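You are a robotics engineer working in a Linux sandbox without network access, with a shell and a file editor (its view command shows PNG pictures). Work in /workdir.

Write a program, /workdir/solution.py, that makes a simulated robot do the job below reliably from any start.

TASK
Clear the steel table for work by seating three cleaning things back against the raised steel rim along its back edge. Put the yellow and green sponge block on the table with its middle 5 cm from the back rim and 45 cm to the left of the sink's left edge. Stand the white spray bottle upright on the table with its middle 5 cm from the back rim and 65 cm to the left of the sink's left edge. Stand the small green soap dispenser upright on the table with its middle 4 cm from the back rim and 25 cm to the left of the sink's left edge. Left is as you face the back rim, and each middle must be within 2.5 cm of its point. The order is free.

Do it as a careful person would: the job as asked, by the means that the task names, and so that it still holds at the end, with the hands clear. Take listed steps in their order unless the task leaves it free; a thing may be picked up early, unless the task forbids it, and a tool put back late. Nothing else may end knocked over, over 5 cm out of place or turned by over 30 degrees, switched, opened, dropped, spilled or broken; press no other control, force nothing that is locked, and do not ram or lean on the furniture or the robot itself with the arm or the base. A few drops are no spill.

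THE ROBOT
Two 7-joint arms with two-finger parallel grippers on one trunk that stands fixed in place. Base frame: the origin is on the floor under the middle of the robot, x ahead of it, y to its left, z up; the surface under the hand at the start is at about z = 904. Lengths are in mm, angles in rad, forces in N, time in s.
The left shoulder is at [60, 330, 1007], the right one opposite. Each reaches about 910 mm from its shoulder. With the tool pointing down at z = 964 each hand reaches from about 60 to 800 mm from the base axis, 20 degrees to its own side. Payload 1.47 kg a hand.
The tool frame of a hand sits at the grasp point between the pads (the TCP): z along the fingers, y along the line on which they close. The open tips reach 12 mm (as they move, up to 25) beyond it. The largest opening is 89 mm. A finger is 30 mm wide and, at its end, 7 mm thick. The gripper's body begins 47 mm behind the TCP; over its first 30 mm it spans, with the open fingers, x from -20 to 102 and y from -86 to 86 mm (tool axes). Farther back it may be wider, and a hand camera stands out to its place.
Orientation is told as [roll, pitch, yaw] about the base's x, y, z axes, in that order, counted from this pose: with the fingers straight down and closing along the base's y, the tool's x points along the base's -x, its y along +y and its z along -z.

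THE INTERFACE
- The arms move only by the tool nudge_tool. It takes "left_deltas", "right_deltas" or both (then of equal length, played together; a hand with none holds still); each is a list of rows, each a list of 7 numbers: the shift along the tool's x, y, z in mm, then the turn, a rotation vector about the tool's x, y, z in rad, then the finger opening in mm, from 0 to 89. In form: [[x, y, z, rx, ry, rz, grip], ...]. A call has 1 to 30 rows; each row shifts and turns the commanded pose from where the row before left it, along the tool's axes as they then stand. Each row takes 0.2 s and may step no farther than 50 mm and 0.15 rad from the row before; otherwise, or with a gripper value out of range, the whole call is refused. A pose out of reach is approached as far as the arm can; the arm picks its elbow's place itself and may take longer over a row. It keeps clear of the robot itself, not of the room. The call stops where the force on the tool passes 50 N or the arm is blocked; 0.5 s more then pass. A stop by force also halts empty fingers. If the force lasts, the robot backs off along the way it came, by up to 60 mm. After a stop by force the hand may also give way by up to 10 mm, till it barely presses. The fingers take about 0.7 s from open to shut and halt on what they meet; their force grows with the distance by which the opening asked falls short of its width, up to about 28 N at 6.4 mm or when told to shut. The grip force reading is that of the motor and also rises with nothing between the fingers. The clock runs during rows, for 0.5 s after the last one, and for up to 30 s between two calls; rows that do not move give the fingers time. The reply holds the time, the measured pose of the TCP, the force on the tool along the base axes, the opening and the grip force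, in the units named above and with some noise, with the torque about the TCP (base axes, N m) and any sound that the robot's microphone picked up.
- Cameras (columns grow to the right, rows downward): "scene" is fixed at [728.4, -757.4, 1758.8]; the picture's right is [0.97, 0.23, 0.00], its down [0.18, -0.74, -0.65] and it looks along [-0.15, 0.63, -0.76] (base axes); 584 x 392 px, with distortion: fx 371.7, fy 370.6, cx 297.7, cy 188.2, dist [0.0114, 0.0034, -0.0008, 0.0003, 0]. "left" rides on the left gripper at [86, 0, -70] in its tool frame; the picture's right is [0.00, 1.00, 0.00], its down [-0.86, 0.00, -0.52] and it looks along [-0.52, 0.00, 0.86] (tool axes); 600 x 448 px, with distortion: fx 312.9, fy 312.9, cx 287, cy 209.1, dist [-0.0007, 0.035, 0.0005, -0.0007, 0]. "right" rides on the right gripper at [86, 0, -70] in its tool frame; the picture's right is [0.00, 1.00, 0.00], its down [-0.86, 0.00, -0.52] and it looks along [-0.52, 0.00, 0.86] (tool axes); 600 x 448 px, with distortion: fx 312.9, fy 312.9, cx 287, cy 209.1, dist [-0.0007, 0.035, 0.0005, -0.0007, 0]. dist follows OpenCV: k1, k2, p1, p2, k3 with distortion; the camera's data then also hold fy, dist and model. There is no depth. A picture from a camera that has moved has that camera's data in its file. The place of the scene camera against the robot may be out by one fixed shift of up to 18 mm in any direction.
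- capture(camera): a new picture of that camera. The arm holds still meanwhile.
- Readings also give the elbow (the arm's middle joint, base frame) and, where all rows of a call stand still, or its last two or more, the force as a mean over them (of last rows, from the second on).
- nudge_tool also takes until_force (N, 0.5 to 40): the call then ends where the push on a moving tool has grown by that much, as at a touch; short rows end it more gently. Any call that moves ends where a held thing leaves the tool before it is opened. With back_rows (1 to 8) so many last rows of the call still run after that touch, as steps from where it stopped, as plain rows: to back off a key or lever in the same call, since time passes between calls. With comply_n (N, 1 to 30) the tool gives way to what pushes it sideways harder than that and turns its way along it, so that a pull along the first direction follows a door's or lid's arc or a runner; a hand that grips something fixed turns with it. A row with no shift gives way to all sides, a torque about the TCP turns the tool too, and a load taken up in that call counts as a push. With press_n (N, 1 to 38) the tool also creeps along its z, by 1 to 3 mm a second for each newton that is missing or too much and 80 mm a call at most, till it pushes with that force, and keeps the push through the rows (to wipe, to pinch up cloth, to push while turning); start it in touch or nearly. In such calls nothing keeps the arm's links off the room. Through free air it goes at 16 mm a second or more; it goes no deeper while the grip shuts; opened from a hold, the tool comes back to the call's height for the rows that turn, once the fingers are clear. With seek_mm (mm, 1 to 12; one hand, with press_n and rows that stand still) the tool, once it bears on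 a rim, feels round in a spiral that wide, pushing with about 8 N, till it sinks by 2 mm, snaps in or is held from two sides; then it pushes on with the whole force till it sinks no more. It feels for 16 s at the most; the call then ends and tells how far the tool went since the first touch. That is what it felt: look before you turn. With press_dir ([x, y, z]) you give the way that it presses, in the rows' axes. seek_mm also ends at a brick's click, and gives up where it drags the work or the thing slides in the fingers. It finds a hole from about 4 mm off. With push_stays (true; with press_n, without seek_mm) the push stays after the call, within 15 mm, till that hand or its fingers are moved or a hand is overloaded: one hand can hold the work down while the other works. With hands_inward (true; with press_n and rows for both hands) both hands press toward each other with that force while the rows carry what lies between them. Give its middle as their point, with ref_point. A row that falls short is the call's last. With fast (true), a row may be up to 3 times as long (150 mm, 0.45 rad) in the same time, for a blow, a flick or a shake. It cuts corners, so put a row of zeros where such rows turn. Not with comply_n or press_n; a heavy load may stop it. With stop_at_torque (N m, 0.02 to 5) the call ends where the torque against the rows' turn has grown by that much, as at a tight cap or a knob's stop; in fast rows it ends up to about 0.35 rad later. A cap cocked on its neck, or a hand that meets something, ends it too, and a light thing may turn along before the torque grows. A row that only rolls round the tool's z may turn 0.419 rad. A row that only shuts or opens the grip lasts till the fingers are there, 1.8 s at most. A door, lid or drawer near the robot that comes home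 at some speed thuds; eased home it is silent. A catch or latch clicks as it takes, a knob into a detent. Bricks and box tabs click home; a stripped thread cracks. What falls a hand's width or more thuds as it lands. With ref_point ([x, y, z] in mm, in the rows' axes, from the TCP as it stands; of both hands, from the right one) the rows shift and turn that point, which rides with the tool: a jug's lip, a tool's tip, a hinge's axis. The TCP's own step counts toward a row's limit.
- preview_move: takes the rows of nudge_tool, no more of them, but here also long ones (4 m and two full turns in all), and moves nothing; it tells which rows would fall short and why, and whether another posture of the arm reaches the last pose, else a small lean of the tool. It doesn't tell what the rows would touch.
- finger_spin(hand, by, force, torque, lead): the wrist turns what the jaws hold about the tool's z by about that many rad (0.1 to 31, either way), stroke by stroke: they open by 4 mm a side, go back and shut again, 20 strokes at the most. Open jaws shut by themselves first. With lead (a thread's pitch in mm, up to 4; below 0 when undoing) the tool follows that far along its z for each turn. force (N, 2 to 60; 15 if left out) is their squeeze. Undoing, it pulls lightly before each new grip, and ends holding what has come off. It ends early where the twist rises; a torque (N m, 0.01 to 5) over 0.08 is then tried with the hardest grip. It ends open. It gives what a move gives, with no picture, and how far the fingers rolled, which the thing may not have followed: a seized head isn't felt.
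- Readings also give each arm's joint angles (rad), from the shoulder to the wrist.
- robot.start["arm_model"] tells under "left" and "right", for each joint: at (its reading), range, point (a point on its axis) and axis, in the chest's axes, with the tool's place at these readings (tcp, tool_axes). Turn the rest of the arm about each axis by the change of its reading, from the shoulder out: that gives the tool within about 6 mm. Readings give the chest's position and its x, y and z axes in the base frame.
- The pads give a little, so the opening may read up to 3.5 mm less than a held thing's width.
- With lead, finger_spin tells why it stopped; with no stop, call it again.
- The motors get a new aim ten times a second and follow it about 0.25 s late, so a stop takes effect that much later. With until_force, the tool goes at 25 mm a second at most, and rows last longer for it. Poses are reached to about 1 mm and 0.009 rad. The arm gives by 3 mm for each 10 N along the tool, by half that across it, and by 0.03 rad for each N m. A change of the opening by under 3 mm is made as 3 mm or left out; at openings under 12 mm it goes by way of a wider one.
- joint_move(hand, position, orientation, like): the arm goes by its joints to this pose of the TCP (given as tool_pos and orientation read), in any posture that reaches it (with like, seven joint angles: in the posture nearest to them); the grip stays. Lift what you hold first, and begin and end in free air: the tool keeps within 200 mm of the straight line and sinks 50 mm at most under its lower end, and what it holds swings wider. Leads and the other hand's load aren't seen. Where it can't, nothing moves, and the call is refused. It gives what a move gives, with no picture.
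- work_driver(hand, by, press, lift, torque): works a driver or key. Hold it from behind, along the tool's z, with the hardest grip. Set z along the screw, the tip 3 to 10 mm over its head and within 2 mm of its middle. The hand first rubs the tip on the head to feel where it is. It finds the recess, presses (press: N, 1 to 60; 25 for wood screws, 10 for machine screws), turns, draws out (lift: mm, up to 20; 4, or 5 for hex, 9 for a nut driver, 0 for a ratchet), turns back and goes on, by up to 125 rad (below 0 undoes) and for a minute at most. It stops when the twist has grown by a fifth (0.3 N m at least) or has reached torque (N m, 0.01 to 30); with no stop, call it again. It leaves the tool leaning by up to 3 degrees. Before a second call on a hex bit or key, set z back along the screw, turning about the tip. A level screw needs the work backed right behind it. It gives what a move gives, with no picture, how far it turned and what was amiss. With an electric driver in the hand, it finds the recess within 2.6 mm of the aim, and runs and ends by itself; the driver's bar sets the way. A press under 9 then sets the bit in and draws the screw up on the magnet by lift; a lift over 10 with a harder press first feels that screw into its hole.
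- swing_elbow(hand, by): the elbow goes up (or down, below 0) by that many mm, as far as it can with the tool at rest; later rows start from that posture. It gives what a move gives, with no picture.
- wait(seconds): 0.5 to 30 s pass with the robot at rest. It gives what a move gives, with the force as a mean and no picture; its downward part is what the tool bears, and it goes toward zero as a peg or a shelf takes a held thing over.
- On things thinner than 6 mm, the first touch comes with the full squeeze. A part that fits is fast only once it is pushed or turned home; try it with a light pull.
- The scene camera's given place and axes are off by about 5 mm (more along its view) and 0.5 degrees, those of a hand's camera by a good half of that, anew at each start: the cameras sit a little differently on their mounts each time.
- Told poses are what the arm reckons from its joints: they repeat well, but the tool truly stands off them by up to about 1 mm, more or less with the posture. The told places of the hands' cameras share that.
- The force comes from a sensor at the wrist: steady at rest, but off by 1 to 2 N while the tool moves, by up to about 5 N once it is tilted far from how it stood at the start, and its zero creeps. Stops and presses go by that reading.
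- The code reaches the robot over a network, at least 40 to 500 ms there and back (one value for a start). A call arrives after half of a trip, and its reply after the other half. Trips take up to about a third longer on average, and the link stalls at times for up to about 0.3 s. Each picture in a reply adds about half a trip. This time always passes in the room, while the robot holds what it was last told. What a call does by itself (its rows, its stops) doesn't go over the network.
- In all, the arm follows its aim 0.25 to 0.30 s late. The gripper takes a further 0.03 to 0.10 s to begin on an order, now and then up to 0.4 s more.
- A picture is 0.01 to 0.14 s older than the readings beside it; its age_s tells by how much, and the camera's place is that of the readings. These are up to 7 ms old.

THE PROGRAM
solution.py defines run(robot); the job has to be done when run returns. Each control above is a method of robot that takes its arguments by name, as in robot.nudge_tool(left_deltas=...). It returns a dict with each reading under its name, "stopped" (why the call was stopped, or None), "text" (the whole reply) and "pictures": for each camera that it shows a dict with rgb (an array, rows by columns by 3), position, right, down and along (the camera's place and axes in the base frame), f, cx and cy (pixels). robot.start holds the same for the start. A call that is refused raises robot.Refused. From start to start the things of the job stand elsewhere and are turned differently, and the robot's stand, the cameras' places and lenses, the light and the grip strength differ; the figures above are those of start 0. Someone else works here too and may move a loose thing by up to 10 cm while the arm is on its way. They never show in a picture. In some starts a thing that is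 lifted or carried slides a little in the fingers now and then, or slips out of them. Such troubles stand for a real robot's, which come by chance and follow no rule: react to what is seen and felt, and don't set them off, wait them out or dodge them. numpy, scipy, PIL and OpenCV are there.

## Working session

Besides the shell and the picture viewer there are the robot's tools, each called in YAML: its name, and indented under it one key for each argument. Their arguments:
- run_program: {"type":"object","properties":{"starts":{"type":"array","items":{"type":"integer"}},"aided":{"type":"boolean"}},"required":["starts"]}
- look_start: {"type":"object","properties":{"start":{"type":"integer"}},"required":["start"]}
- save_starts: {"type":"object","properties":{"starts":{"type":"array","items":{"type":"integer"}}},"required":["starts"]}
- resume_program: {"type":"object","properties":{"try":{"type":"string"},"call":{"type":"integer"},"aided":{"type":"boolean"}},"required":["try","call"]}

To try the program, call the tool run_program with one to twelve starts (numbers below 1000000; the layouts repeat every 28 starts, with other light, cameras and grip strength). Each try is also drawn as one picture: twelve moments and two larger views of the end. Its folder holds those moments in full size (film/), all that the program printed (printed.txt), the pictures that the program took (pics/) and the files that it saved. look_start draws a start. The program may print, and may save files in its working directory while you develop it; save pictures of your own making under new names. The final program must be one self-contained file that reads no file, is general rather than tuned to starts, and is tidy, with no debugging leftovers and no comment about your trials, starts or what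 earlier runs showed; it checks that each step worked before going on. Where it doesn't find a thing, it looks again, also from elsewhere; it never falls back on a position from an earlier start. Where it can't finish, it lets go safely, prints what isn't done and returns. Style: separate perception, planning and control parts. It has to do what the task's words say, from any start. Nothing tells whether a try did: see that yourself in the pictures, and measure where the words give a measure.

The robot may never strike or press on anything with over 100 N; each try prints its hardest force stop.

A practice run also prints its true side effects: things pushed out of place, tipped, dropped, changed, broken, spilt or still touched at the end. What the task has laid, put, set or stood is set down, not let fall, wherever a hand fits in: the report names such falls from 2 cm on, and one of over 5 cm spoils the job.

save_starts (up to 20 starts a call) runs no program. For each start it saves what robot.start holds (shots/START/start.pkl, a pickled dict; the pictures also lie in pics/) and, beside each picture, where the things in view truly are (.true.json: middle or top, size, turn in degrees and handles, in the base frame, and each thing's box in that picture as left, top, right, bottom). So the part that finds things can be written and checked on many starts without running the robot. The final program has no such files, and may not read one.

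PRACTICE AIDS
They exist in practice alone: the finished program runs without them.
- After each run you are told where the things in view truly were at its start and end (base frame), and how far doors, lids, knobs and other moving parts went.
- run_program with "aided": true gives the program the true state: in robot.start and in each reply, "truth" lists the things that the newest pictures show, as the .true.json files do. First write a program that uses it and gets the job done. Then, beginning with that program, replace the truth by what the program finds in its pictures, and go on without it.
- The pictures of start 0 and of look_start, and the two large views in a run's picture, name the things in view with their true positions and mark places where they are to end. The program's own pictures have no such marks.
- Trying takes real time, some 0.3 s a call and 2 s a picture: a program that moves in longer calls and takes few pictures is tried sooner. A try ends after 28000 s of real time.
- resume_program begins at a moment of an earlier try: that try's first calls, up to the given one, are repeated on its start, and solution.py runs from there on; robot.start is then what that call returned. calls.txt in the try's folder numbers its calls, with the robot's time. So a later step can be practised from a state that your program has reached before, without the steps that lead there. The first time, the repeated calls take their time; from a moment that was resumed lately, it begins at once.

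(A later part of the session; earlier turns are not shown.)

```bash
cd /workdir && cat src/30_plan.py
```

```text
# ======================================================================================
# Planning
# ======================================================================================

CAMERA_ON_TOP = np.diag([1.0, -1.0, -1.0])
OPEN = 89.0
HOVER_Z = TABLE_Z + 340          # the hand passes over everything on the table at this height
STAND_OFF = 85.0                 # straight run of the hand up to a thing and away from it
LIFT = {SPRAY: 28.0, SOAP: 26.0, SPONGE: 18.0}     # things are carried low, so that one that slips has not far to go
RIM_GAP = 10.0                   # least distance from the rim at which a thing is set down


def tool_frame(way):
    """A waypoint is (x, y, z, heading, lean, tilt); tilt 0 points down, and the camera is on top."""
    return Frame(way[:3], turn(2, way[3]) @ turn(0, way[4]) @ turn(1, -way[5]) @ CAMERA_ON_TOP)


def waypoint(tool, near=0.0):
    """The waypoint of a tool pose, with its heading within half a turn of `near`."""
    M = tool.R @ CAMERA_ON_TOP
    heading = np.arctan2(-M[0, 1], M[1, 1])
    lean, tilt = np.arcsin(np.clip(M[2, 1], -1, 1)), np.arctan2(M[2, 0], M[2, 2])
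    return np.array([*tool.p, near + wrap(heading - near), lean, tilt])


def moved(way, by):
    return np.concatenate([way[:3] + by, way[3:]])


def backed_off(way, distance):
    return moved(way, -distance * tool_frame(way).R[:, 2])


def between(start, end, step, angle_step):
    """Evenly spaced waypoints after `start`, up to `end`."""
    change = end - start
    count = max(1, np.linalg.norm(change[:3]) / step, np.abs(change[3:]).sum() / angle_step)
    count = int(np.ceil(count))
    return [start + change * k / count for k in range(1, count + 1)]


def hand_spheres(tool, opening):
    """Centres and radii of the spheres that fill a hand."""
    hand = np.vstack([PALM_SPHERES, finger_spheres(opening)])
    return tool.outward(hand[:, :3]), hand[:, 3]


class Arm:
    """Kinematics of one arm, and the postures that its controller takes along a tool path."""

    LIMIT_MARGIN = np.array([0.2, 0.15, 0.2, 0.1, 0.2, 0.15, 0.3])
    HOME_POSTURE = [0.0, -0.8, 0.0, 1.7, 0.0, 1.4, 0.0]
    LOOKOUTS = {     # (x, y, heading, tilt), the angles in degrees
        "left": [(330, 260, -70, 55), (330, 360, 55, 55), (520, 380, -25, 35), (300, 420, 10, 15)],
        "right": [(330, -260, 70, 55), (400, -420, -20, 42), (520, -200, 25, 35), (300, -200, 20, 15)],
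    }

    def __init__(self, hand, start):
        model, chest = start["arm_model"][hand], Frame(start["chest position"], np.transpose(start["chest axes"]))
        self.hand, self.limits = hand, np.array(model["range"])
        self._set_axes(chest.outward(model["point"]), np.array(model["axis"]) @ chest.R.T)
        self.tool = chest * Frame(model["tcp"], np.transpose(model["tool_axes"]))
        self.tool, _, _, points, axes = self.forward(-np.array(model["at"]))
        self._set_axes(points, axes)
        self.shoulder = self.points[1]
        wrist = self.tool.inward(self.points[5])
        self.wrist_back, self.wrist_aside = -wrist[2], np.hypot(*wrist[:2])
        self.span = sum(np.linalg.norm(self.points[i] - self.points[3]) for i in (1, 5))
        self.home = np.array([400.0, 0.9 * self.shoulder[1], TABLE_Z + 510, 0, 0, 48 * DEG])
        self.lookouts = [np.array([x, y, TABLE_Z + 500, heading * DEG, 0, tilt * DEG])
                         for x, y, heading, tilt in self.LOOKOUTS[hand]]

    def _set_axes(self, points, axes):
        self.points, self.axes = points, axes / np.linalg.norm(axes, axis=1)[:, None]
        self.cross = np.array([np.cross(np.eye(3), axis) for axis in self.axes])
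        self.cross2 = self.cross @ self.cross

    def forward(self, q):
        """The tool pose, each link's rotation and shift, and each joint's point and axis."""
        turns = np.eye(3) + np.sin(q)[:, None, None] * self.cross + (1 - np.cos(q))[:, None, None] * self.cross2
        R, t, points = np.empty((8, 3, 3)), np.zeros((8, 3)), np.empty((7, 3))
        R[0] = np.eye(3)
        for i in range(7):
            points[i] = R[i] @ self.points[i] + t[i]
            R[i + 1] = R[i] @ turns[i]
            t[i + 1] = points[i] - R[i + 1] @ self.points[i]
        return Frame(t[7], R[7]) * self.tool, R, t, points, np.einsum("nij,nj->ni", R[:7], self.axes)

    def step_to(self, q, target):
        """The posture after the least joint motion to a nearby tool pose; None if there is none."""
        for _ in range(8):
            tool, _, _, points, axes = self.forward(q)
            E = target.R @ tool.R.T
            error = np.concatenate([(target.p - tool.p) / 1000, (E - E.T)[[2, 0, 1], [1, 2, 0]] / 2])
            if np.abs(error[:3]).max() < 5e-4 and np.abs(error[3:]).max() < 2e-3:
                return q
            lever = (tool.p - points) / 1000
            sweep = axes[:, [1, 2, 0]] * lever[:, [2, 0, 1]] - axes[:, [2, 0, 1]] * lever[:, [1, 2, 0]]
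            J = np.hstack([sweep, axes]).T
            q = q + J.T @ np.linalg.solve(J @ J.T + 1e-4 * np.eye(6), error)
        return None

    def follow(self, q, tools):
        """The postures along tool poses; None where the arm stretches, jerks or nears a joint limit."""
        low = np.minimum(self.limits[:, 0] + self.LIMIT_MARGIN, q - 0.02)
        high = np.maximum(self.limits[:, 1] - self.LIMIT_MARGIN, q + 0.02)
        postures = []
        for tool in tools:
            after = self.step_to(q, tool)
            if after is None or np.any(after < low) or np.any(after > high) or np.abs(after - q).max() > 0.6:
                return None
            q = after
            postures.append(q)
        return postures

    def home_posture(self):
        q = np.array(self.HOME_POSTURE)
        for way in between(waypoint(self.forward(q)[0]), self.home, 25, 0.1):
            q = self.step_to(q, tool_frame(way))
        return q

    def bearing(self, point):
        return np.arctan2(*(point - self.shoulder)[1::-1])

    def spheres(self, q, opening):
        """Centres and radii of the spheres that fill the arm (first) and its hand."""
        tool, R, t, _, _ = self.forward(q)
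        link = ARM_SPHERES[:, 0].astype(int)
        arm = np.einsum("nij,nj->ni", R[link], ARM_SPHERES[:, 1:4] + self.shoulder) + t[link]
        centres, radii = hand_spheres(tool, opening)
        return np.vstack([arm, centres]), np.concatenate([ARM_SPHERES[:, 4], radii])

    def strain(self, positions, directions):
        """A cost of tool poses that grows as the arm stretches, folds or reaches backward."""
        to_shoulder = self.shoulder - (positions - self.wrist_back * directions)
        along = np.sum(to_shoulder * directions, axis=-1)
        across = np.sqrt(np.maximum(np.sum(to_shoulder ** 2, axis=-1) - along ** 2, 0))
        wrist = np.hypot(along, across - self.wrist_aside)
        outward = (positions - self.shoulder)[..., :2]
        forward = np.sum(outward * directions[..., :2], axis=-1) / np.linalg.norm(outward, axis=-1)
        cost = (np.maximum(wrist - 560, 0) / 50) ** 2 + (np.maximum(340 - wrist, 0) / 70) ** 2
        cost = cost + 5 * np.maximum(0.3 - forward, 0) ** 2
        return np.where((wrist > self.span - 7) | (wrist < 170), np.inf, cost)


class World:
    """What stands where: the bench frame, the job's things, litter and the arms' postures."""

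    def __init__(self, arms):
        self.arms, self.bench, self.things, self.litter, self.postures = arms, None, {}, [], {}
        self.berth = 12.0        # how far the arm keeps off the job's things

    def with_thing(self, name, pose):
        """A copy in which a thing stands at another pose, or nowhere (None)."""
        other = copy(self)
        other.things = {key: value for key, value in {**self.things, name: pose}.items() if value is not None}
        return other

    def tight(self):
        """A copy in which the arm may come close to the job's things."""
        other = copy(self)
        other.berth = 4.0
        return other

    def miss(self, name):
        """How far a thing's middle is from its goal; infinite if it does not stand as it should."""
        pose = self.things.get(name)
        if pose is None or pose.R[2, 2] < 0.95:
            return np.inf
        return np.linalg.norm(self.bench.inward(pose.outward(SHAPES[name].middle))[:2] - GOALS[name])

    def obstacles(self, skip=None):
        """Triples (solid, pose, margin)."""
        found = [(STAND, Frame(), 20)]
        if self.bench is not None:
            found += [(TABLE_TOP, self.bench, 1), (BACK_RIM, self.bench, 4), (FITTINGS, self.bench, 15)]
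        found += [(SHAPES[name].solid, pose, self.berth) for name, pose in self.things.items() if name != skip]
        return found + [(Solid([post(0, 0, r, 0, h)]), on_table(x, y), 4) for x, y, r, h in self.litter]

    def hits(self, points, radii, skip=None):
        return any(solid.touches(pose.inward(points), radii + margin) for solid, pose, margin in self.obstacles(skip))

    def arm_is_clear(self, arm, postures, opening, skip=None):
        """Whether an arm keeps off the room, itself and the other arm; only its hand may near `skip`."""
        spheres = [arm.spheres(q, opening) for q in postures]
        centres, radii = np.array([c for c, _ in spheres]), spheres[0][1]
        if self.hits(centres.reshape(-1, 3), np.tile(radii, len(postures)), skip):
            return False
        links = len(ARM_SPHERES)
        if skip in self.things:
            points = self.things[skip].inward(centres[:, :links].reshape(-1, 3))
            if SHAPES[skip].solid.touches(points, np.tile(radii[:links], len(postures)) + 10):
                return False
        upper, lower = np.flatnonzero(ARM_SPHERES[:, 0] <= 2), np.arange(links - 6, len(radii))
        gaps = np.linalg.norm(centres[:, upper, None] - centres[:, None, lower], axis=-1)
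        if (gaps < radii[upper, None] + radii[lower] + 10).any():
            return False
        other = next(hand for hand in HANDS if hand != arm.hand)
        other_centres, other_radii = self.arms[other].spheres(self.postures[other], OPEN)
        large, other_large = radii > 12, other_radii > 12
        gaps = np.linalg.norm(centres[:, large, None] - other_centres[other_large], axis=-1)
        return not (gaps < radii[large, None] + other_radii[other_large] + 35).any()

    def load_is_clear(self, arm, postures, name, poses):
        """Whether a carried thing keeps off everything but the table's top."""
        hull = SHAPES[name].hull[::2]
        points = np.array([pose.outward(hull) for pose in poses])
        for solid, pose, margin in self.obstacles(name):
            flat = pose.inward(points.reshape(-1, 3))
            if solid is not TABLE_TOP and solid.touches(flat, np.full(len(flat), 1.5 * margin)):
                return False
        upper = np.flatnonzero(ARM_SPHERES[:, 0] <= 5)
        for q, cloud in zip(postures, points):
            centres, radii = arm.spheres(q, OPEN)
            if (np.linalg.norm(cloud[:, None] - centres[upper], axis=-1) < radii[upper] + 10).any():
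                return False
        return True

    def trace(self, arm, q, ways, opening, skip=None, load=None):
        """The posture at the end of a path, or None if it is not safe. `load` is the pose of `skip` in the tool."""
        world = self if load is None else self.with_thing(skip, None)
        for start, end in zip(ways, ways[1:]):
            tools = [tool_frame(way) for way in between(start, end, 22, 0.1)]
            postures = arm.follow(q, tools)
            if postures is None:
                return None
            if not world.arm_is_clear(arm, postures, opening, skip):
                return None
            if load is not None and not world.load_is_clear(arm, postures, skip, [tool * load for tool in tools]):
                return None
            q = postures[-1]
        return q

    def route(self, arm, q, start, end, opening):
        """A safe way for the empty hand: (waypoints from start to end, last posture), or None."""
        def overhead(way):
            inward = (arm.shoulder - way[:3]) * (1, 1, 0)
            inward /= np.linalg.norm(inward)
            if way[2] > HOVER_Z:
                return [[]]
            return [[moved(way, pull * inward + rise * UP)] for rise, pull in (
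                (HOVER_Z - way[2], 0), (HOVER_Z - way[2], 70), (100, 0), (100, 90), (HOVER_Z - way[2], 160),
                (HOVER_Z - way[2] + 60, -60))] + [[]]

        swings = [[]] + [[np.array([arm.shoulder[0] + 480, y, HOVER_Z + 30, end[3], 0, min(end[5], 50 * DEG)])]
                         for y in (0.5 * arm.shoulder[1], arm.shoulder[1])]
        for swing, leave, arrive in product(swings, overhead(start), overhead(end)):
            ways = [start] + leave + swing + arrive + [end]
            last = self.trace(arm, q, ways, opening)
            if last is not None:
                return ways, last
        return None

    def first_route(self, arm, tool):
        """A way home for a hand that points down: up, round about its own axis, and home. None if it is not safe."""
        for near in (np.pi, -np.pi, 0.0):
            start = waypoint(tool, near)
            raised = moved(start, max(TABLE_Z + 325 - start[2], 0) * UP)
            ways = [start, raised, raised * (1, 1, 1, 0, 0, 0), arm.home]
            if self.trace(arm, self.postures[arm.hand], ways, OPEN) is not None:
                return ways
        return None


# A grasp holds the tool at `seat` in the thing's frame. The hand comes in with `opening` and leaves with
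# `release`; once the jaws have shut to `width`, the thing is at `load` in the tool's frame.
Grasp = namedtuple("Grasp", "seat opening width release load cost")


def keeps_off(solid, tool, opening, run=0.0):
    """Whether the hand keeps off a solid on a straight run up to `tool` (in the solid's frame)."""
    spheres = (hand_spheres(tool * Frame(-back * UP), opening) for back in np.arange(0, run + 1, 6.0))
    return not any(solid.touches(centres, radii + 4) for centres, radii in spheres)


def neck_grasps(name, height, tilts):
    """Grasps from the side on a bottle's neck and collar, clear of its trigger or pump."""
    shape, grasps = SHAPES[name], []
    for heading, (tilt, cost) in product(np.arange(-120, 121, 10) * DEG, tilts):
        seat = tool_frame(backed_off(np.array([0, 0, height, heading, 0, tilt * DEG]), 11))
        if keeps_off(shape.solid, seat, 66, STAND_OFF) and all(keeps_off(shape.head, seat, g) for g in (31, 43, 55)):
            grasps.append(Grasp(seat, 66.0, 31.0, 56.0, seat.inverse(), cost))
    return grasps


def sponge_grasps():
    """Grasps across the sponge's width; skewed or leaning ones reach farther but cost more."""
    grasps = []
    for side, tilt, back, skew, lean in product((0, np.pi), (10, 25, 38, 48, 56, 62), (0, 16),
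                                                (0, -10, 10, -18, 18), (0, -10, 10)):
        if lean and (not back or not skew):
            continue
        way = np.array([0, 0, 0, side, lean * DEG, tilt * DEG])
        tips = [(x, y * (g / 2 + 7), finger_reach(g)) for x in (-15, 15) for y in (-1, 1) for g in (OPEN, 50)]
        way[2] = 4 - tool_frame(way).outward(tips)[:, 2].min()
        way[0] = -np.cos(side) * (back + 8 * np.sin(tilt * DEG))
        held = tool_frame(way)
        seat = Frame(R=turn(2, skew * DEG)) * held
        cost = back / 25 + (skew / 11) ** 2 + 0.5 * abs(lean) + max(tilt - 50, 0) / 12
        grasps.append(Grasp(seat, OPEN, 46.0, 72.0 + 0.94 * abs(skew), held.inverse(), cost))
    return grasps


GRASPS = {
    SPRAY: neck_grasps(SPRAY, 195, [(80, 0), (70, 0.5), (90, 0.4), (60, 1.5)]),
    SOAP: neck_grasps(SOAP, 127, [(70, 0), (60, 0.4), (78, 0.3), (50, 1.0)]),
    SPONGE: sponge_grasps(),
}


@cache
def tool_axes(name, held):
    """The tool's positions and directions in a thing's frame, for each grasp before or after the jaws shut."""
    tools = [grasp.load.inverse() if held else grasp.seat for grasp in GRASPS[name]]
    return np.array([tool.p for tool in tools]), np.array([tool.R[:, 2] for tool in tools])


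def strains(arm, name, pose, held=False):
    """An arm's strain for each grasp of a thing at a pose."""
    positions, directions = tool_axes(name, held)
    return arm.strain(pose.outward(positions), directions @ pose.R.T)


def likeness(directions, direction):
    return np.exp(-np.sum((directions - direction) ** 2, axis=-1) / 0.3 ** 2)


# A move: the arm goes by `reach` to the stand-off of `seat`, takes the thing there,
# follows `carry` and sets it down at `place`, where its pose is `target`.
Move = namedtuple("Move", "name arm grasp reach seat carry place target")


class Planner:
    """Finds the next pick-and-place: arm, grasp, way across the table and place."""

    def __init__(self, world):
        self.world, self.picks = world, {}

    def goal_pose(self, name, yaw, spare=0.0):
        """The pose at the goal, drawn back as far as the thing needs to clear the rim, and that distance."""
        shape, R = SHAPES[name], turn(2, yaw)
        foot = (shape.hull[shape.hull[:, 2] < RIM_HEIGHT] - shape.middle) @ R.T
        x, y = GOALS[name]
        back = max(x + foot[:, 0].max() + RIM_GAP, spare)
        return self.world.bench * Frame((np.array([x - back, y, 0]) - R @ shape.middle) * (1, 1, 0), R), back

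    def goal_targets(self, name):
        """Pairs (cost, pose): near the point and flat against the rim is best."""
        targets = []
        for yaw in np.arange(0, 360, 10) * DEG:
            pose, back = self.goal_pose(name, yaw)
            askew = abs(np.cos(yaw)) * (name != SPONGE)
            if back < 13:
                targets.append(((back / 7) ** 2 + 2 * askew, pose))
            if back < 4:
                targets.append((2 + 2 * askew, self.goal_pose(name, yaw, 8)[0]))
        return targets

    def is_free(self, name, target):
        points = target.outward(SHAPES[name].hull[SHAPES[name].hull[:, 2] > 3])
        return not self.world.hits(points, np.zeros(len(points)), name)

    def pick(self, name, arm, grasp):
        """(reach, seat, posture at the seat) from the arm's home, or None."""
        world, pose = self.world, self.world.things[name]
        seat = waypoint(pose * grasp.seat, arm.bearing(pose.p))
        before = backed_off(seat, STAND_OFF)
        if any(world.hits(*hand_spheres(tool_frame(way), grasp.opening), name) for way in (seat, before)):
            return None
        found = world.route(arm, world.postures[arm.hand], arm.home, before, grasp.opening)
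        q = found and world.trace(arm, found[1], [before, seat], grasp.opening, name)
        return None if q is None else (found[0], seat, q)

    def carries(self, name, seat, place):
        """Ways from seat to place, each with the drop that it must allow: low round things, and last over low things."""
        bench = self.world.bench
        spots = [bench.outward((x, y, 0)) for x in (-110, -220, -330, -440, -550) for y in range(100, 1000, 110)]
        for lift, drop in ((LIFT[name], LIFT[name] - 4), (LIFT[name], 0), (46.0, 0)):
            start, end = moved(seat, lift * UP), moved(place, lift * UP)
            last = moved(end, -45 * bench.R[:, 0])
            yield [start, last, end], drop
            yield [start, np.r_[start[:3], last[3:]], last, end], drop
            yield [start, np.r_[last[:3], start[3:]], last, end], drop
            lengths = [np.linalg.norm((s - start[:3])[:2]) + np.linalg.norm((s - last[:3])[:2]) for s in spots]
            for index, share in product(np.argsort(lengths)[:14], (0.5, 0.0, 1.0)):
                via = start + share * (last - start)
                via[:2] = spots[index][:2]
                yield [start, via, last, end], drop

    def carry(self, name, arm, q, seat, place, grasp):
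        """A safe way for the held thing from seat to place from which the hand can leave, or None."""
        world, hull, away = self.world, SHAPES[name].hull[::3], backed_off(place, STAND_OFF)
        after = world.with_thing(name, tool_frame(place) * grasp.load)

        def passes(ways, drop):
            tools = [tool_frame(way) for a, b in zip(ways, ways[1:]) for way in between(a, b, 25, 0.2)]
            points = np.vstack([(tool * grasp.load).outward(hull) for tool in tools]) - drop * UP
            return not world.hits(points, np.full(len(points), 2.0), name)

        for ways in islice((ways for ways, drop in self.carries(name, seat, place) if passes(ways, drop)), 8):
            end = world.trace(arm, q, [seat] + ways + [place], grasp.width, name, grasp.load)
            end = None if end is None else after.trace(arm, end, [place, away], grasp.release, name)
            if end is not None and after.route(arm, end, away, arm.home, grasp.release):
                return ways
        return None

    def move(self, name, targets, tries):
        """The cheapest safe move of a thing to one of the targets, or None. What is like a failed try goes last."""
        world, pose, arms = self.world, self.world.things[name], list(self.world.arms.values())
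        targets = [(cost, target) for cost, target in targets if self.is_free(name, target)]
        if not targets:
            return None
        own, picking = np.array([grasp.cost for grasp in GRASPS[name]]), tool_axes(name, False)[1]
        placing = np.array([picking @ target.R.T for _, target in targets])
        costs = np.array([[own + strains(arm, name, pose) + strains(arm, name, target, held=True) + cost
                           + 0.4 * pose.angle_to(target) for cost, target in targets] for arm in arms])
        while tries > 0 and np.isfinite(costs.min()):
            side, spot, index = np.unravel_index(costs.argmin(), costs.shape)
            arm, target, grasp, key = arms[side], targets[spot][1], GRASPS[name][index], (name, side, index)
            costs[side, spot, index], tool = np.inf, target * grasp.load.inverse()
            if world.hits(*hand_spheres(tool, grasp.release), name):
                continue
            tries -= 1
            if key not in self.picks:
                self.picks[key] = self.pick(name, arm, grasp)
            if self.picks[key] is None:
                costs[side] += likeness(picking, picking[index])
                costs[side, :, index] = np.inf
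                continue
            reach, seat, q = self.picks[key]
            place = waypoint(tool, arm.bearing(target.p))
            carry = self.carry(name, arm, q, seat, place, grasp)
            if carry is not None:
                return Move(name, arm, grasp, reach, seat, carry, place, target)
            costs[side] += likeness(picking, picking[index]) * (0.3 + likeness(placing, placing[spot, index]))
        return None

    def direct(self, name, tries):
        return self.move(name, self.goal_targets(name), tries)

    def parking_spots(self, name):
        """Free poses on the table, easy to reach from the thing's place and toward its goal; best first, and varied."""
        world, pose, arms = self.world, self.world.things[name], self.world.arms.values()
        own, goals = np.array([grasp.cost for grasp in GRASPS[name]]), self.goal_targets(name)
        first = {arm: own + strains(arm, name, pose) for arm in arms}
        second = {arm: own + np.min([cost + strains(arm, name, goal, held=True) for cost, goal in goals], axis=0)
                  for arm in arms}
        others, ranked, spots = [other.p for key, other in world.things.items() if key != name], [], []
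        for x, y, yaw in product((-200, -290, -380, -470), range(130, 900, 90), np.arange(0, 360, 30) * DEG):
            spot = world.bench * Frame((x, y, 0), turn(2, yaw))
            there = {arm: strains(arm, name, spot) for arm in arms}
            cost = sum(min(np.min(step[arm] + there[arm]) for arm in arms) for step in (first, second))
            if np.isfinite(cost) and all(np.linalg.norm(spot.p - p) > 170 for p in others) and self.is_free(name, spot):
                ranked.append((cost + np.linalg.norm(spot.p - pose.p) / 250 + 0.4 * pose.angle_to(spot), spot))
        for _, spot in sorted(ranked, key=lambda row: row[0]):
            if all(np.linalg.norm(spot.p - other.p) > 130 or spot.angle_to(other) > 1.0 for other in [pose, *spots]):
                spots.append(spot)
        return spots

    def next_move(self, pending):
        """The move to make now: a thing to its goal, the tallest first, or else to a spot that opens such a move."""
        for tries, name in product((10, 40), pending):
            move = self.direct(name, tries)
            if move:
                return move
        spots = {name: self.parking_spots(name) for name in pending}
        for rank, name in product(range(20), pending):
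            move = rank < len(spots[name]) and self.move(name, [(0.0, spots[name][rank])], 8)
            if move and any(Planner(self.world.with_thing(name, move.target)).direct(other, 8) for other in pending):
                return move
        return None


def plan_move(world, pending):
    """The next move or None; only where things stand too close for any other does the arm come nearer to them."""
    return Planner(world).next_move(pending) or Planner(world.tight()).next_move(pending)


def made_good(hold, way):
    """The waypoint at which a thing that has slipped hangs upright and as high as it was meant to at `way`."""
    tool = tool_frame(way)
    if hold.tilt > 3 * DEG:
        return waypoint(tool * hold.load * slipped(hold.load, hold.slip * (1, 1, 1, 1, 0)).inverse(), way[3])
    return moved(way, max(hold.drop(tool), 0) * UP)


def place_below(move, way):
    """Where the tool would set its load down if the move ended at a waypoint."""
    return np.array([*way[:2], move.place[2], way[3], *move.place[4:]])
```

```bash
cd /workdir && grep -n "MOVE\|PRINT\|SURVEY\|LET_GO\|touch height\|TRUTH" runs/017_start27/log.txt | cut -c1-220 | head -90
```

```text
27:SURVEY cpu 7 bench [0.9 0. ] 0.0 | spr [ 0.7 -0.7] 0 miss 259 | soa [2.1 0.5] 2 miss 488 | spo [2.7 2.6] 0 miss 542 litter [[709.0, 336.0, 35.0, 30.0], [399.0, 369.0, 30.0, 8.0]]
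28:MOVE spray bottle right seat [ 537.3  212.4 1100.9] [30.  0. 80.] place [ 771.6  101.1 1100.9] [30.  0. 80.] miss 0
54:   touch height 2.1
75:   touch height -0.8
81:LET_GO cpu 1 bench [0.9 0. ] 0.0 | spr [2.6 1.9] 1 miss 20 | soa [2.1 0.5] 2 miss 488 | spo [2.7 2.6] 0 miss 542 litter [[709.0, 336.0, 35.0, 30.0], [399.0, 369.0, 30.0, 8.0]]
90:SURVEY cpu 0 bench [0.9 0. ] 0.0 | spr [2.6 1.9] 1 miss 20 | soa [2.1 0.5] 2 miss 488 | spo [2.7 2.6] 0 miss 542 litter [[709.0, 336.0, 35.0, 30.0], [399.0, 369.0, 30.0, 8.0]]
91:MOVE soap dispenser right seat [ 311.1 -409.6 1034.8] [61.5  0.  70. ] place [ 785.8 -299.  1034.8] [60.  0. 70.] miss 0
141:   touch height -0.8
147:LET_GO cpu 1 bench [0.9 0. ] 0.0 | spr [2.6 1.9] 1 miss 20 | soa [0.8 1.8] -2 miss 0 | spo [2.7 2.6] 0 miss 542 litter [[709.0, 336.0, 35.0, 30.0], [399.0, 369.0, 30.0, 8.0]]
156:SURVEY cpu 0 bench [0.9 0. ] 0.0 | spr [2.6 1.9] 1 miss 20 | soa [0.8 1.8] -2 miss 0 | spo [2.7 2.6] 0 miss 542 litter [[709.0, 336.0, 35.0, 30.0], [399.0, 369.0, 30.0, 8.0]]
157:MOVE sponge right seat [313.7 179.7 934.9] [90.  0. 38.] place [769.  -90.  934.9] [ 0.  0. 38.] miss 7
186:   touch height 4.4
197:   touch height 3.7
208:   touch height 4.0
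219:   touch height 4.1
230:   touch height 4.2
241:   touch height 3.2
252:   touch height 4.1
263:   touch height 4.7
274:   touch height 3.5
285:   touch height 3.5
296:   touch height 3.5
307:   touch height 3.9
318:   touch height 3.6
329:   touch height 4.0
340:   touch height 4.3
351:   touch height 4.0
362:   touch height 4.1
373:   touch height 3.9
384:   touch height 3.4
395:   touch height 4.2
406:   touch height 4.3
417:   touch height 3.1
425:   touch height 3.9
431:LET_GO cpu 1 bench [0.9 0. ] 0.0 | spr [2.6 1.9] 1 miss 20 | soa [0.8 1.8] -2 miss 0 | spo [0.7 0.8] -0 miss 545 litter [[709.0, 336.0, 35.0, 30.0], [399.0, 369.0, 30.0, 8.0]]
432:PRINT Starting over with the sponge: it keeps slipping or sticking.
441:SURVEY cpu 0 bench [0.9 0. ] 0.0 | spr [2.6 1.9] 1 miss 20 | soa [0.8 1.8] -2 miss 0 | spo [0.7 0.8] -0 miss 545 litter [[709.0, 336.0, 35.0, 30.0], [399.0, 369.0, 30.0, 8.0]]
442:MOVE sponge right seat [307.6 174.9 934.9] [89.9  0.  38. ] place [769.  -90.  934.9] [ 0.  0. 38.] miss 7
471:   touch height 3.5
482:   touch height 4.1
493:   touch height 3.2
504:   touch height 4.3
515:   touch height 4.3
526:   touch height 4.2
537:   touch height 4.0
548:   touch height 3.0
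559:   touch height 4.4
570:   touch height 3.3
581:   touch height 4.3
592:   touch height 4.0
603:   touch height 4.1
614:   touch height 3.4
625:   touch height 4.3
636:   touch height 3.9
647:   touch height 4.4
658:   touch height 4.2
669:   touch height 4.5
680:   touch height 4.7
691:   touch height 4.2
702:   touch height 4.7
710:   touch height 3.2
716:LET_GO cpu 0 bench [0.9 0. ] 0.0 | spr [2.6 1.9] 1 miss 20 | soa [0.8 1.8] -2 miss 0 | spo [0.5 0.5] 1 miss 548 litter [[709.0, 336.0, 35.0, 30.0], [399.0, 369.0, 30.0, 8.0]]
717:PRINT Starting over with the sponge: it keeps slipping or sticking.
726:SURVEY cpu 0 bench [0.9 0. ] 0.0 | spr [2.6 1.9] 1 miss 20 | soa [0.8 1.8] -2 miss 0 | spo [0.5 0.5] 1 miss 548 litter [[709.0, 336.0, 35.0, 30.0], [399.0, 369.0, 30.0, 8.0]]
727:MOVE sponge right seat [302.6 171.5 934.9] [90.4  0.  38. ] place [769.  -90.  934.9] [ 0.  0. 38.] miss 7
756:   touch height 4.4
767:   touch height 2.7
778:   touch height 3.9
789:   touch height 4.1
800:   touch height 3.8
811:   touch height 3.9
822:   touch height 4.8
833:   touch height 3.6
844:   touch height 4.5
855:   touch height 3.7
866:   touch height 3.9
877:   touch height 4.4
888:   touch height 4.5
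899:   touch height 3.7
910:   touch height 4.3
921:   touch height 3.4
932:   touch height 3.8
943:   touch height 3.8
954:   touch height 3.6
965:   touch height 3.7
976:   touch height 3.1
987:   touch height 4.6
995:   touch height 4.1
1001:LET_GO cpu 1 bench [0.9 0. ] 0.0 | spr [2.6 1.9] 1 miss 20 | soa [0.8 1.8] -2 miss 0 | spo [0.4 1.7] 0 miss 549 litter [[709.0, 336.0, 35.0, 30.0], [399.0, 369.0, 30.0, 8.0]]
1002:PRINT Starting over with the sponge: it keeps slipping or sticking.
```

```bash
cd /workdir && sed -n 28,90p runs/017_start27/log.txt | cut -c1-200; echo ....; sed -n 157,215p runs/017_start27/log.txt | cut -c1-200
```

```text
MOVE spray bottle right seat [ 537.3  212.4 1100.9] [30.  0. 80.] place [ 771.6  101.1 1100.9] [30.  0. 80.] miss 0
    59.2 r [466.0, 170.7, 1243.6] F [0.2, 0.3, 1.1] g 66.0 0.0 ([546.0, 222.0, 1039.0], -90.0, 0)
      shot 8 right approach
        track spr [2.8 2. ] -1
    60.7 r [465.1, 169.6, 1179.4] F [0.6, 0.4, 0.5] g 66.0 0.0 ([546.0, 222.0, 1039.0], -90.0, 0)
      shot 9 right approach
        track spr [3.6 1.8] 0
    62.4 r [465.5, 170.4, 1116.4] F [0.4, 0.3, 0.8] g 66.0 0.0 ([546.0, 222.0, 1039.0], -90.0, 0)
      shot 10 right approach
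        track spr [3.6 1.8] 0
    65.9 r [505.3, 196.1, 1107.6] F [0.4, 0.4, 0.8] g 66.0 0.1 ([546.0, 222.0, 1039.0], -90.0, 0)
      shot 11 right take
        track spr [2.6 1.1] 0
    68.7 r [540.1, 214.6, 1102.0] F [-0.3, -0.7, 1.0] g 66.0 0.1 ([547.0, 223.0, 1039.0], -90.0, 0)
      shot 12 right take
        track spr [3.2 1.1] 0
    71.4 r [540.0, 215.0, 1101.9] F [0.3, 2.2, 1.1] g 32.4 28.1 ([546.0, 222.0, 1039.0], -91.0, 0)
    73.3 r [540.2, 214.8, 1128.3] F [0.3, 0.4, -7.2] g 32.4 27.8 ([546.0, 222.0, 1065.0], -91.0, 0)
      shot 13 right carry
        slip [-4.   0.  -5.2  0.   0. ] true rel [-60.9  -2.6  19.1] 1
SET_DOWN
    75.4 r [541.1, 215.2, 1133.1] F [0.4, 0.3, -6.7] g 32.4 28.3 ([552.0, 225.0, 1071.0], -91.0, 5)
    79.9 r [541.0, 214.7, 1110.2] F [0.5, 0.3, -7.2] g 32.4 28.2 ([552.0, 224.0, 1048.0], -91.0, 5)
    83.0 r [541.5, 215.5, 1103.0] F [0.8, 1.5, -2.9] g 32.4 27.6 ([552.0, 225.0, 1041.0], -91.0, 5) stopped in row 12 (right hand): the force on the tool changed by as much as was asked; the
    85.1 r [541.9, 215.4, 1103.2] F [0.4, 0.2, 1.0] g 42.4 0.0 ([560.0, 233.0, 1039.0], -90.0, 0)
    87.0 r [538.9, 214.6, 1100.5] F [0.5, 0.5, 0.8] g 42.4 0.1 ([560.0, 233.0, 1039.0], -90.0, 0)
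   touch height 2.1
    89.2 r [539.2, 215.2, 1101.3] F [-0.6, 2.1, 1.4] g 32.4 28.0 ([562.0, 232.0, 1039.0], -90.0, 1)
    91.1 r [540.2, 214.2, 1128.2] F [0.4, 0.4, -6.9] g 32.4 28.1 ([564.0, 232.0, 1066.0], -90.0, 1)
      shot 14 right carry
        slip [ 2.2 20.9  0.   1.5  1.5] true rel [-56.1  -3.5  39.9] 1
    96.0 r [602.1, 177.9, 1128.8] F [0.4, 0.3, -7.1] g 32.4 27.7 ([625.0, 195.0, 1067.0], -90.0, 1)
      shot 15 right carry
        slip [ 2.2 20.9  0.   2.2  1.5] true rel [-55.9  -2.   39.1] 1
    100.9 r [664.7, 137.7, 1128.8] F [0.2, 0.4, -7.0] g 32.4 27.6 ([688.0, 154.0, 1067.0], -90.0, 1)
      shot 16 right carry
        slip [ 2.2 20.9  0.8  2.2  1.5] true rel [-55.9  -2.7  38.6] 1
    106.5 r [727.1, 101.5, 1130.2] F [0.4, 0.3, -7.1] g 32.4 27.6 ([750.0, 118.0, 1069.0], -90.0, 1)
      shot 17 right carry
        slip [ 2.2 19.9  1.5  2.2  1.5] true rel [-55.4  -3.1  38.3] 1
    110.2 r [771.1, 100.9, 1127.8] F [0.3, 0.4, -7.0] g 32.4 27.9 ([794.0, 118.0, 1067.0], -90.0, 1)
      shot 18 right carry
        slip [ 2.2 19.9  1.5  2.2  1.5] true rel [-54.8  -3.   38.7] 1
SET_DOWN
    115.4 r [771.1, 101.0, 1108.8] F [0.5, 0.4, -7.0] g 32.4 27.9 ([794.0, 118.0, 1048.0], -90.0, 1)
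    118.5 r [771.4, 101.0, 1100.1] F [0.9, 1.1, -2.4] g 32.4 28.0 ([795.0, 118.0, 1039.0], -90.0, 1) stopped in row 12 (right hand): the force on the tool changed by as much as was asked; the
    121.4 r [771.3, 101.3, 1099.4] F [0.6, 0.6, 0.9] g 42.0 0.1 ([795.0, 119.0, 1039.0], -90.0, 0)
   touch height -0.8
    123.6 r [771.4, 101.0, 1099.4] F [0.5, 0.6, 0.9] g 88.8 0.1 ([795.0, 119.0, 1039.0], -90.0, 0)
    126.9 r [699.5, 60.1, 1114.0] F [0.7, 0.5, 0.8] g 88.8 0.1 ([795.0, 119.0, 1039.0], -90.0, 0)
      shot 19 right let_go
        slip None true rel [-54.6  -3.8 123.4] 0
        track spr [2.6 1.9] 1
LET_GO cpu 1 bench [0.9 0. ] 0.0 | spr [2.6 1.9] 1 miss 20 | soa [2.1 0.5] 2 miss 488 | spo [2.7 2.6] 0 miss 542 litter [[709.0, 336.0, 35.0, 30.0], [399.0, 369.0, 30.0, 8.0]]
    130.4 r [622.6, 11.7, 1213.5] F [0.6, 0.6, 0.9] g 88.8 0.0 ([795.0, 119.0, 1039.0], -90.0, 0)
    134.2 r [398.8, -297.1, 1413.4] F [0.4, 0.2, 0.3] g 88.8 0.0 ([795.0, 119.0, 1039.0], -90.0, 0)
    135.5 r [400.3, -296.6, 1414.0] F [0.2, 0.4, 0.6] g 88.8 0.1 ([795.0, 119.0, 1039.0], -90.0, 0)
      shot 20 left survey
      shot 21 right survey
        track spr [ 1.6 -0.4] 2
        track soa [2.7 0.4] 1
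        track spo [2.8 1.7] 0
SURVEY cpu 0 bench [0.9 0. ] 0.0 | spr [2.6 1.9] 1 miss 20 | soa [2.1 0.5] 2 miss 488 | spo [2.7 2.6] 0 miss 542 litter [[709.0, 336.0, 35.0, 30.0], [399.0, 369.0, 30.0, 8.0]]
....
MOVE sponge right seat [313.7 179.7 934.9] [90.  0. 38.] place [769.  -90.  934.9] [ 0.  0. 38.] miss 7
    215.5 r [314.6, 127.1, 1243.0] F [0.2, -0.1, 0.0] g 88.8 0.1 ([311.0, 182.0, 920.0], None, None)
      shot 38 right approach
        track spo [0.2 1.7] 0
    217.3 r [313.9, 127.4, 1163.6] F [0.2, -0.1, 0.3] g 88.8 0.0 ([311.0, 182.0, 920.0], None, None)
      shot 39 right approach
        track spo [0.2 1.8] 1
    218.8 r [313.2, 126.9, 1082.7] F [0.0, -0.2, 0.5] g 88.8 0.0 ([311.0, 182.0, 920.0], None, None)
      shot 40 right approach
        track spo [0.2 1.3] 0
    220.6 r [313.8, 127.4, 1002.1] F [0.1, 0.2, 0.4] g 88.8 0.0 ([311.0, 182.0, 920.0], None, None)
      shot 41 right approach
        track spo [0.3 1.2] 0
    224.5 r [312.0, 153.9, 965.5] F [0.3, -0.1, -0.1] g 88.8 0.1 ([311.0, 182.0, 920.0], None, None)
      shot 42 right take
        track spo [0.3 1.2] 1
    227.1 r [310.5, 178.6, 935.2] F [0.2, -0.1, 0.2] g 88.8 0.0 ([311.0, 182.0, 920.0], None, None)
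      shot 43 right take
        track spo [-0.4  1.2] 0
    229.7 r [311.6, 178.2, 937.7] F [-0.2, -1.1, 3.5] g 46.4 6.9 ([312.0, 183.0, 920.0], None, None)
    231.0 r [310.6, 177.6, 950.3] F [0.3, 0.2, -0.1] g 46.0 5.8 ([312.0, 184.0, 930.0], None, None)
      shot 44 right carry
        slip [-1.5 10.4 -2.2  0.   0. ] true rel [-7.4  0.4 19.9] None
SET_DOWN
    232.5 r [311.2, 177.8, 963.4] F [0.2, 0.0, -0.2] g 50.8 6.2 ([312.0, 183.0, 944.0], None, None)
    236.8 r [310.8, 178.1, 943.1] F [0.3, 0.0, 0.0] g 46.0 6.2 ([311.0, 184.0, 923.0], None, None)
    238.9 r [311.3, 178.2, 939.3] F [-0.1, -0.1, 2.2] g 46.0 7.1 ([312.0, 184.0, 921.0], None, None) stopped in row 8 (right hand): the force on the tool changed by as much as was asked; the 
    240.8 r [310.5, 177.4, 939.1] F [0.3, -0.1, 0.1] g 72.0 0.1 ([311.0, 181.0, 920.0], None, None)
    241.9 r [310.9, 177.6, 934.8] F [0.2, 0.2, 0.2] g 72.0 0.1 ([311.0, 181.0, 920.0], None, None)
   touch height 4.4
    244.2 r [311.1, 177.4, 936.6] F [0.1, -0.9, 3.9] g 46.8 7.7 ([312.0, 183.0, 920.0], None, None)
    245.4 r [310.1, 177.9, 950.8] F [0.3, 0.1, -0.1] g 46.0 6.0 ([311.0, 184.0, 931.0], None, None)
      shot 45 right carry
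        slip [-1.5 10.3 -4.5 -6.8 -6. ] true rel [-7.4  0.9 19.4] None
SET_DOWN
    247.0 r [311.0, 178.0, 963.4] F [0.3, 0.0, -0.2] g 46.0 6.1 ([312.0, 184.0, 944.0], None, None)
    251.3 r [309.9, 178.0, 943.1] F [0.3, 0.0, 0.3] g 46.0 6.4 ([311.0, 184.0, 923.0], None, None)
    253.6 r [311.4, 178.1, 938.6] F [0.3, 0.1, 2.1] g 46.4 7.1 ([312.0, 184.0, 921.0], None, None) stopped in row 9 (right hand): the force on the tool changed by as much as was asked; the 
    255.5 r [311.1, 177.9, 938.2] F [0.3, 0.2, 0.1] g 72.4 0.0 ([312.0, 182.0, 920.0], None, None)
    256.6 r [309.9, 178.1, 934.8] F [0.3, 0.1, 0.2] g 72.4 0.1 ([312.0, 182.0, 920.0], None, None)
   touch height 3.7
    259.1 r [310.7, 178.0, 937.2] F [0.1, -0.9, 3.4] g 46.8 7.5 ([311.0, 183.0, 920.0], None, None)
    260.3 r [309.5, 177.7, 950.1] F [0.3, 0.1, -0.1] g 46.0 6.2 ([310.0, 183.0, 930.0], None, None)
      shot 46 right carry
        slip [-1.5 11.4 -5.2  0.   0. ] true rel [-8.1  0.5 19.1] None
SET_DOWN
    261.8 r [309.1, 177.7, 964.6] F [0.2, 0.2, -0.2] g 46.0 5.8 ([310.0, 183.0, 944.0], None, None)
    266.1 r [309.8, 178.0, 945.4] F [0.2, 0.1, 0.0] g 46.0 6.0 ([310.0, 183.0, 925.0], None, None)
    268.4 r [308.6, 177.7, 938.9] F [0.0, 0.2, 1.8] g 46.4 6.9 ([310.0, 183.0, 921.0], None, None) stopped in row 8 (right hand): the force on the tool changed by as much as was asked; the 
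    270.2 r [308.6, 177.8, 938.6] F [0.1, 0.1, 0.0] g 72.4 0.0 ([310.0, 181.0, 920.0], None, None)
    271.4 r [309.7, 177.5, 935.0] F [0.2, 0.2, 0.3] g 72.4 0.0 ([310.0, 181.0, 920.0], None, None)
   touch height 4.0
    273.7 r [309.8, 177.7, 936.9] F [-0.1, -1.0, 3.8] g 46.8 7.1 ([311.0, 183.0, 920.0], None, None)
    275.0 r [309.5, 177.1, 950.7] F [0.1, 0.1, -0.1] g 46.4 6.4 ([310.0, 182.0, 930.0], None, None)
      shot 47 right carry
        slip [-1.4 10.4 -4.5 -0.8 -1.5] true rel [-8.7  0.5 19.4] None
SET_DOWN
    276.5 r [309.4, 177.5, 963.3] F [0.1, 0.2, -0.1] g 46.4 5.7 ([310.0, 183.0, 943.0], None, None)
    280.6 r [309.2, 177.9, 944.9] F [0.1, 0.2, 0.0] g 46.4 6.3 ([310.0, 184.0, 925.0], None, None)
```

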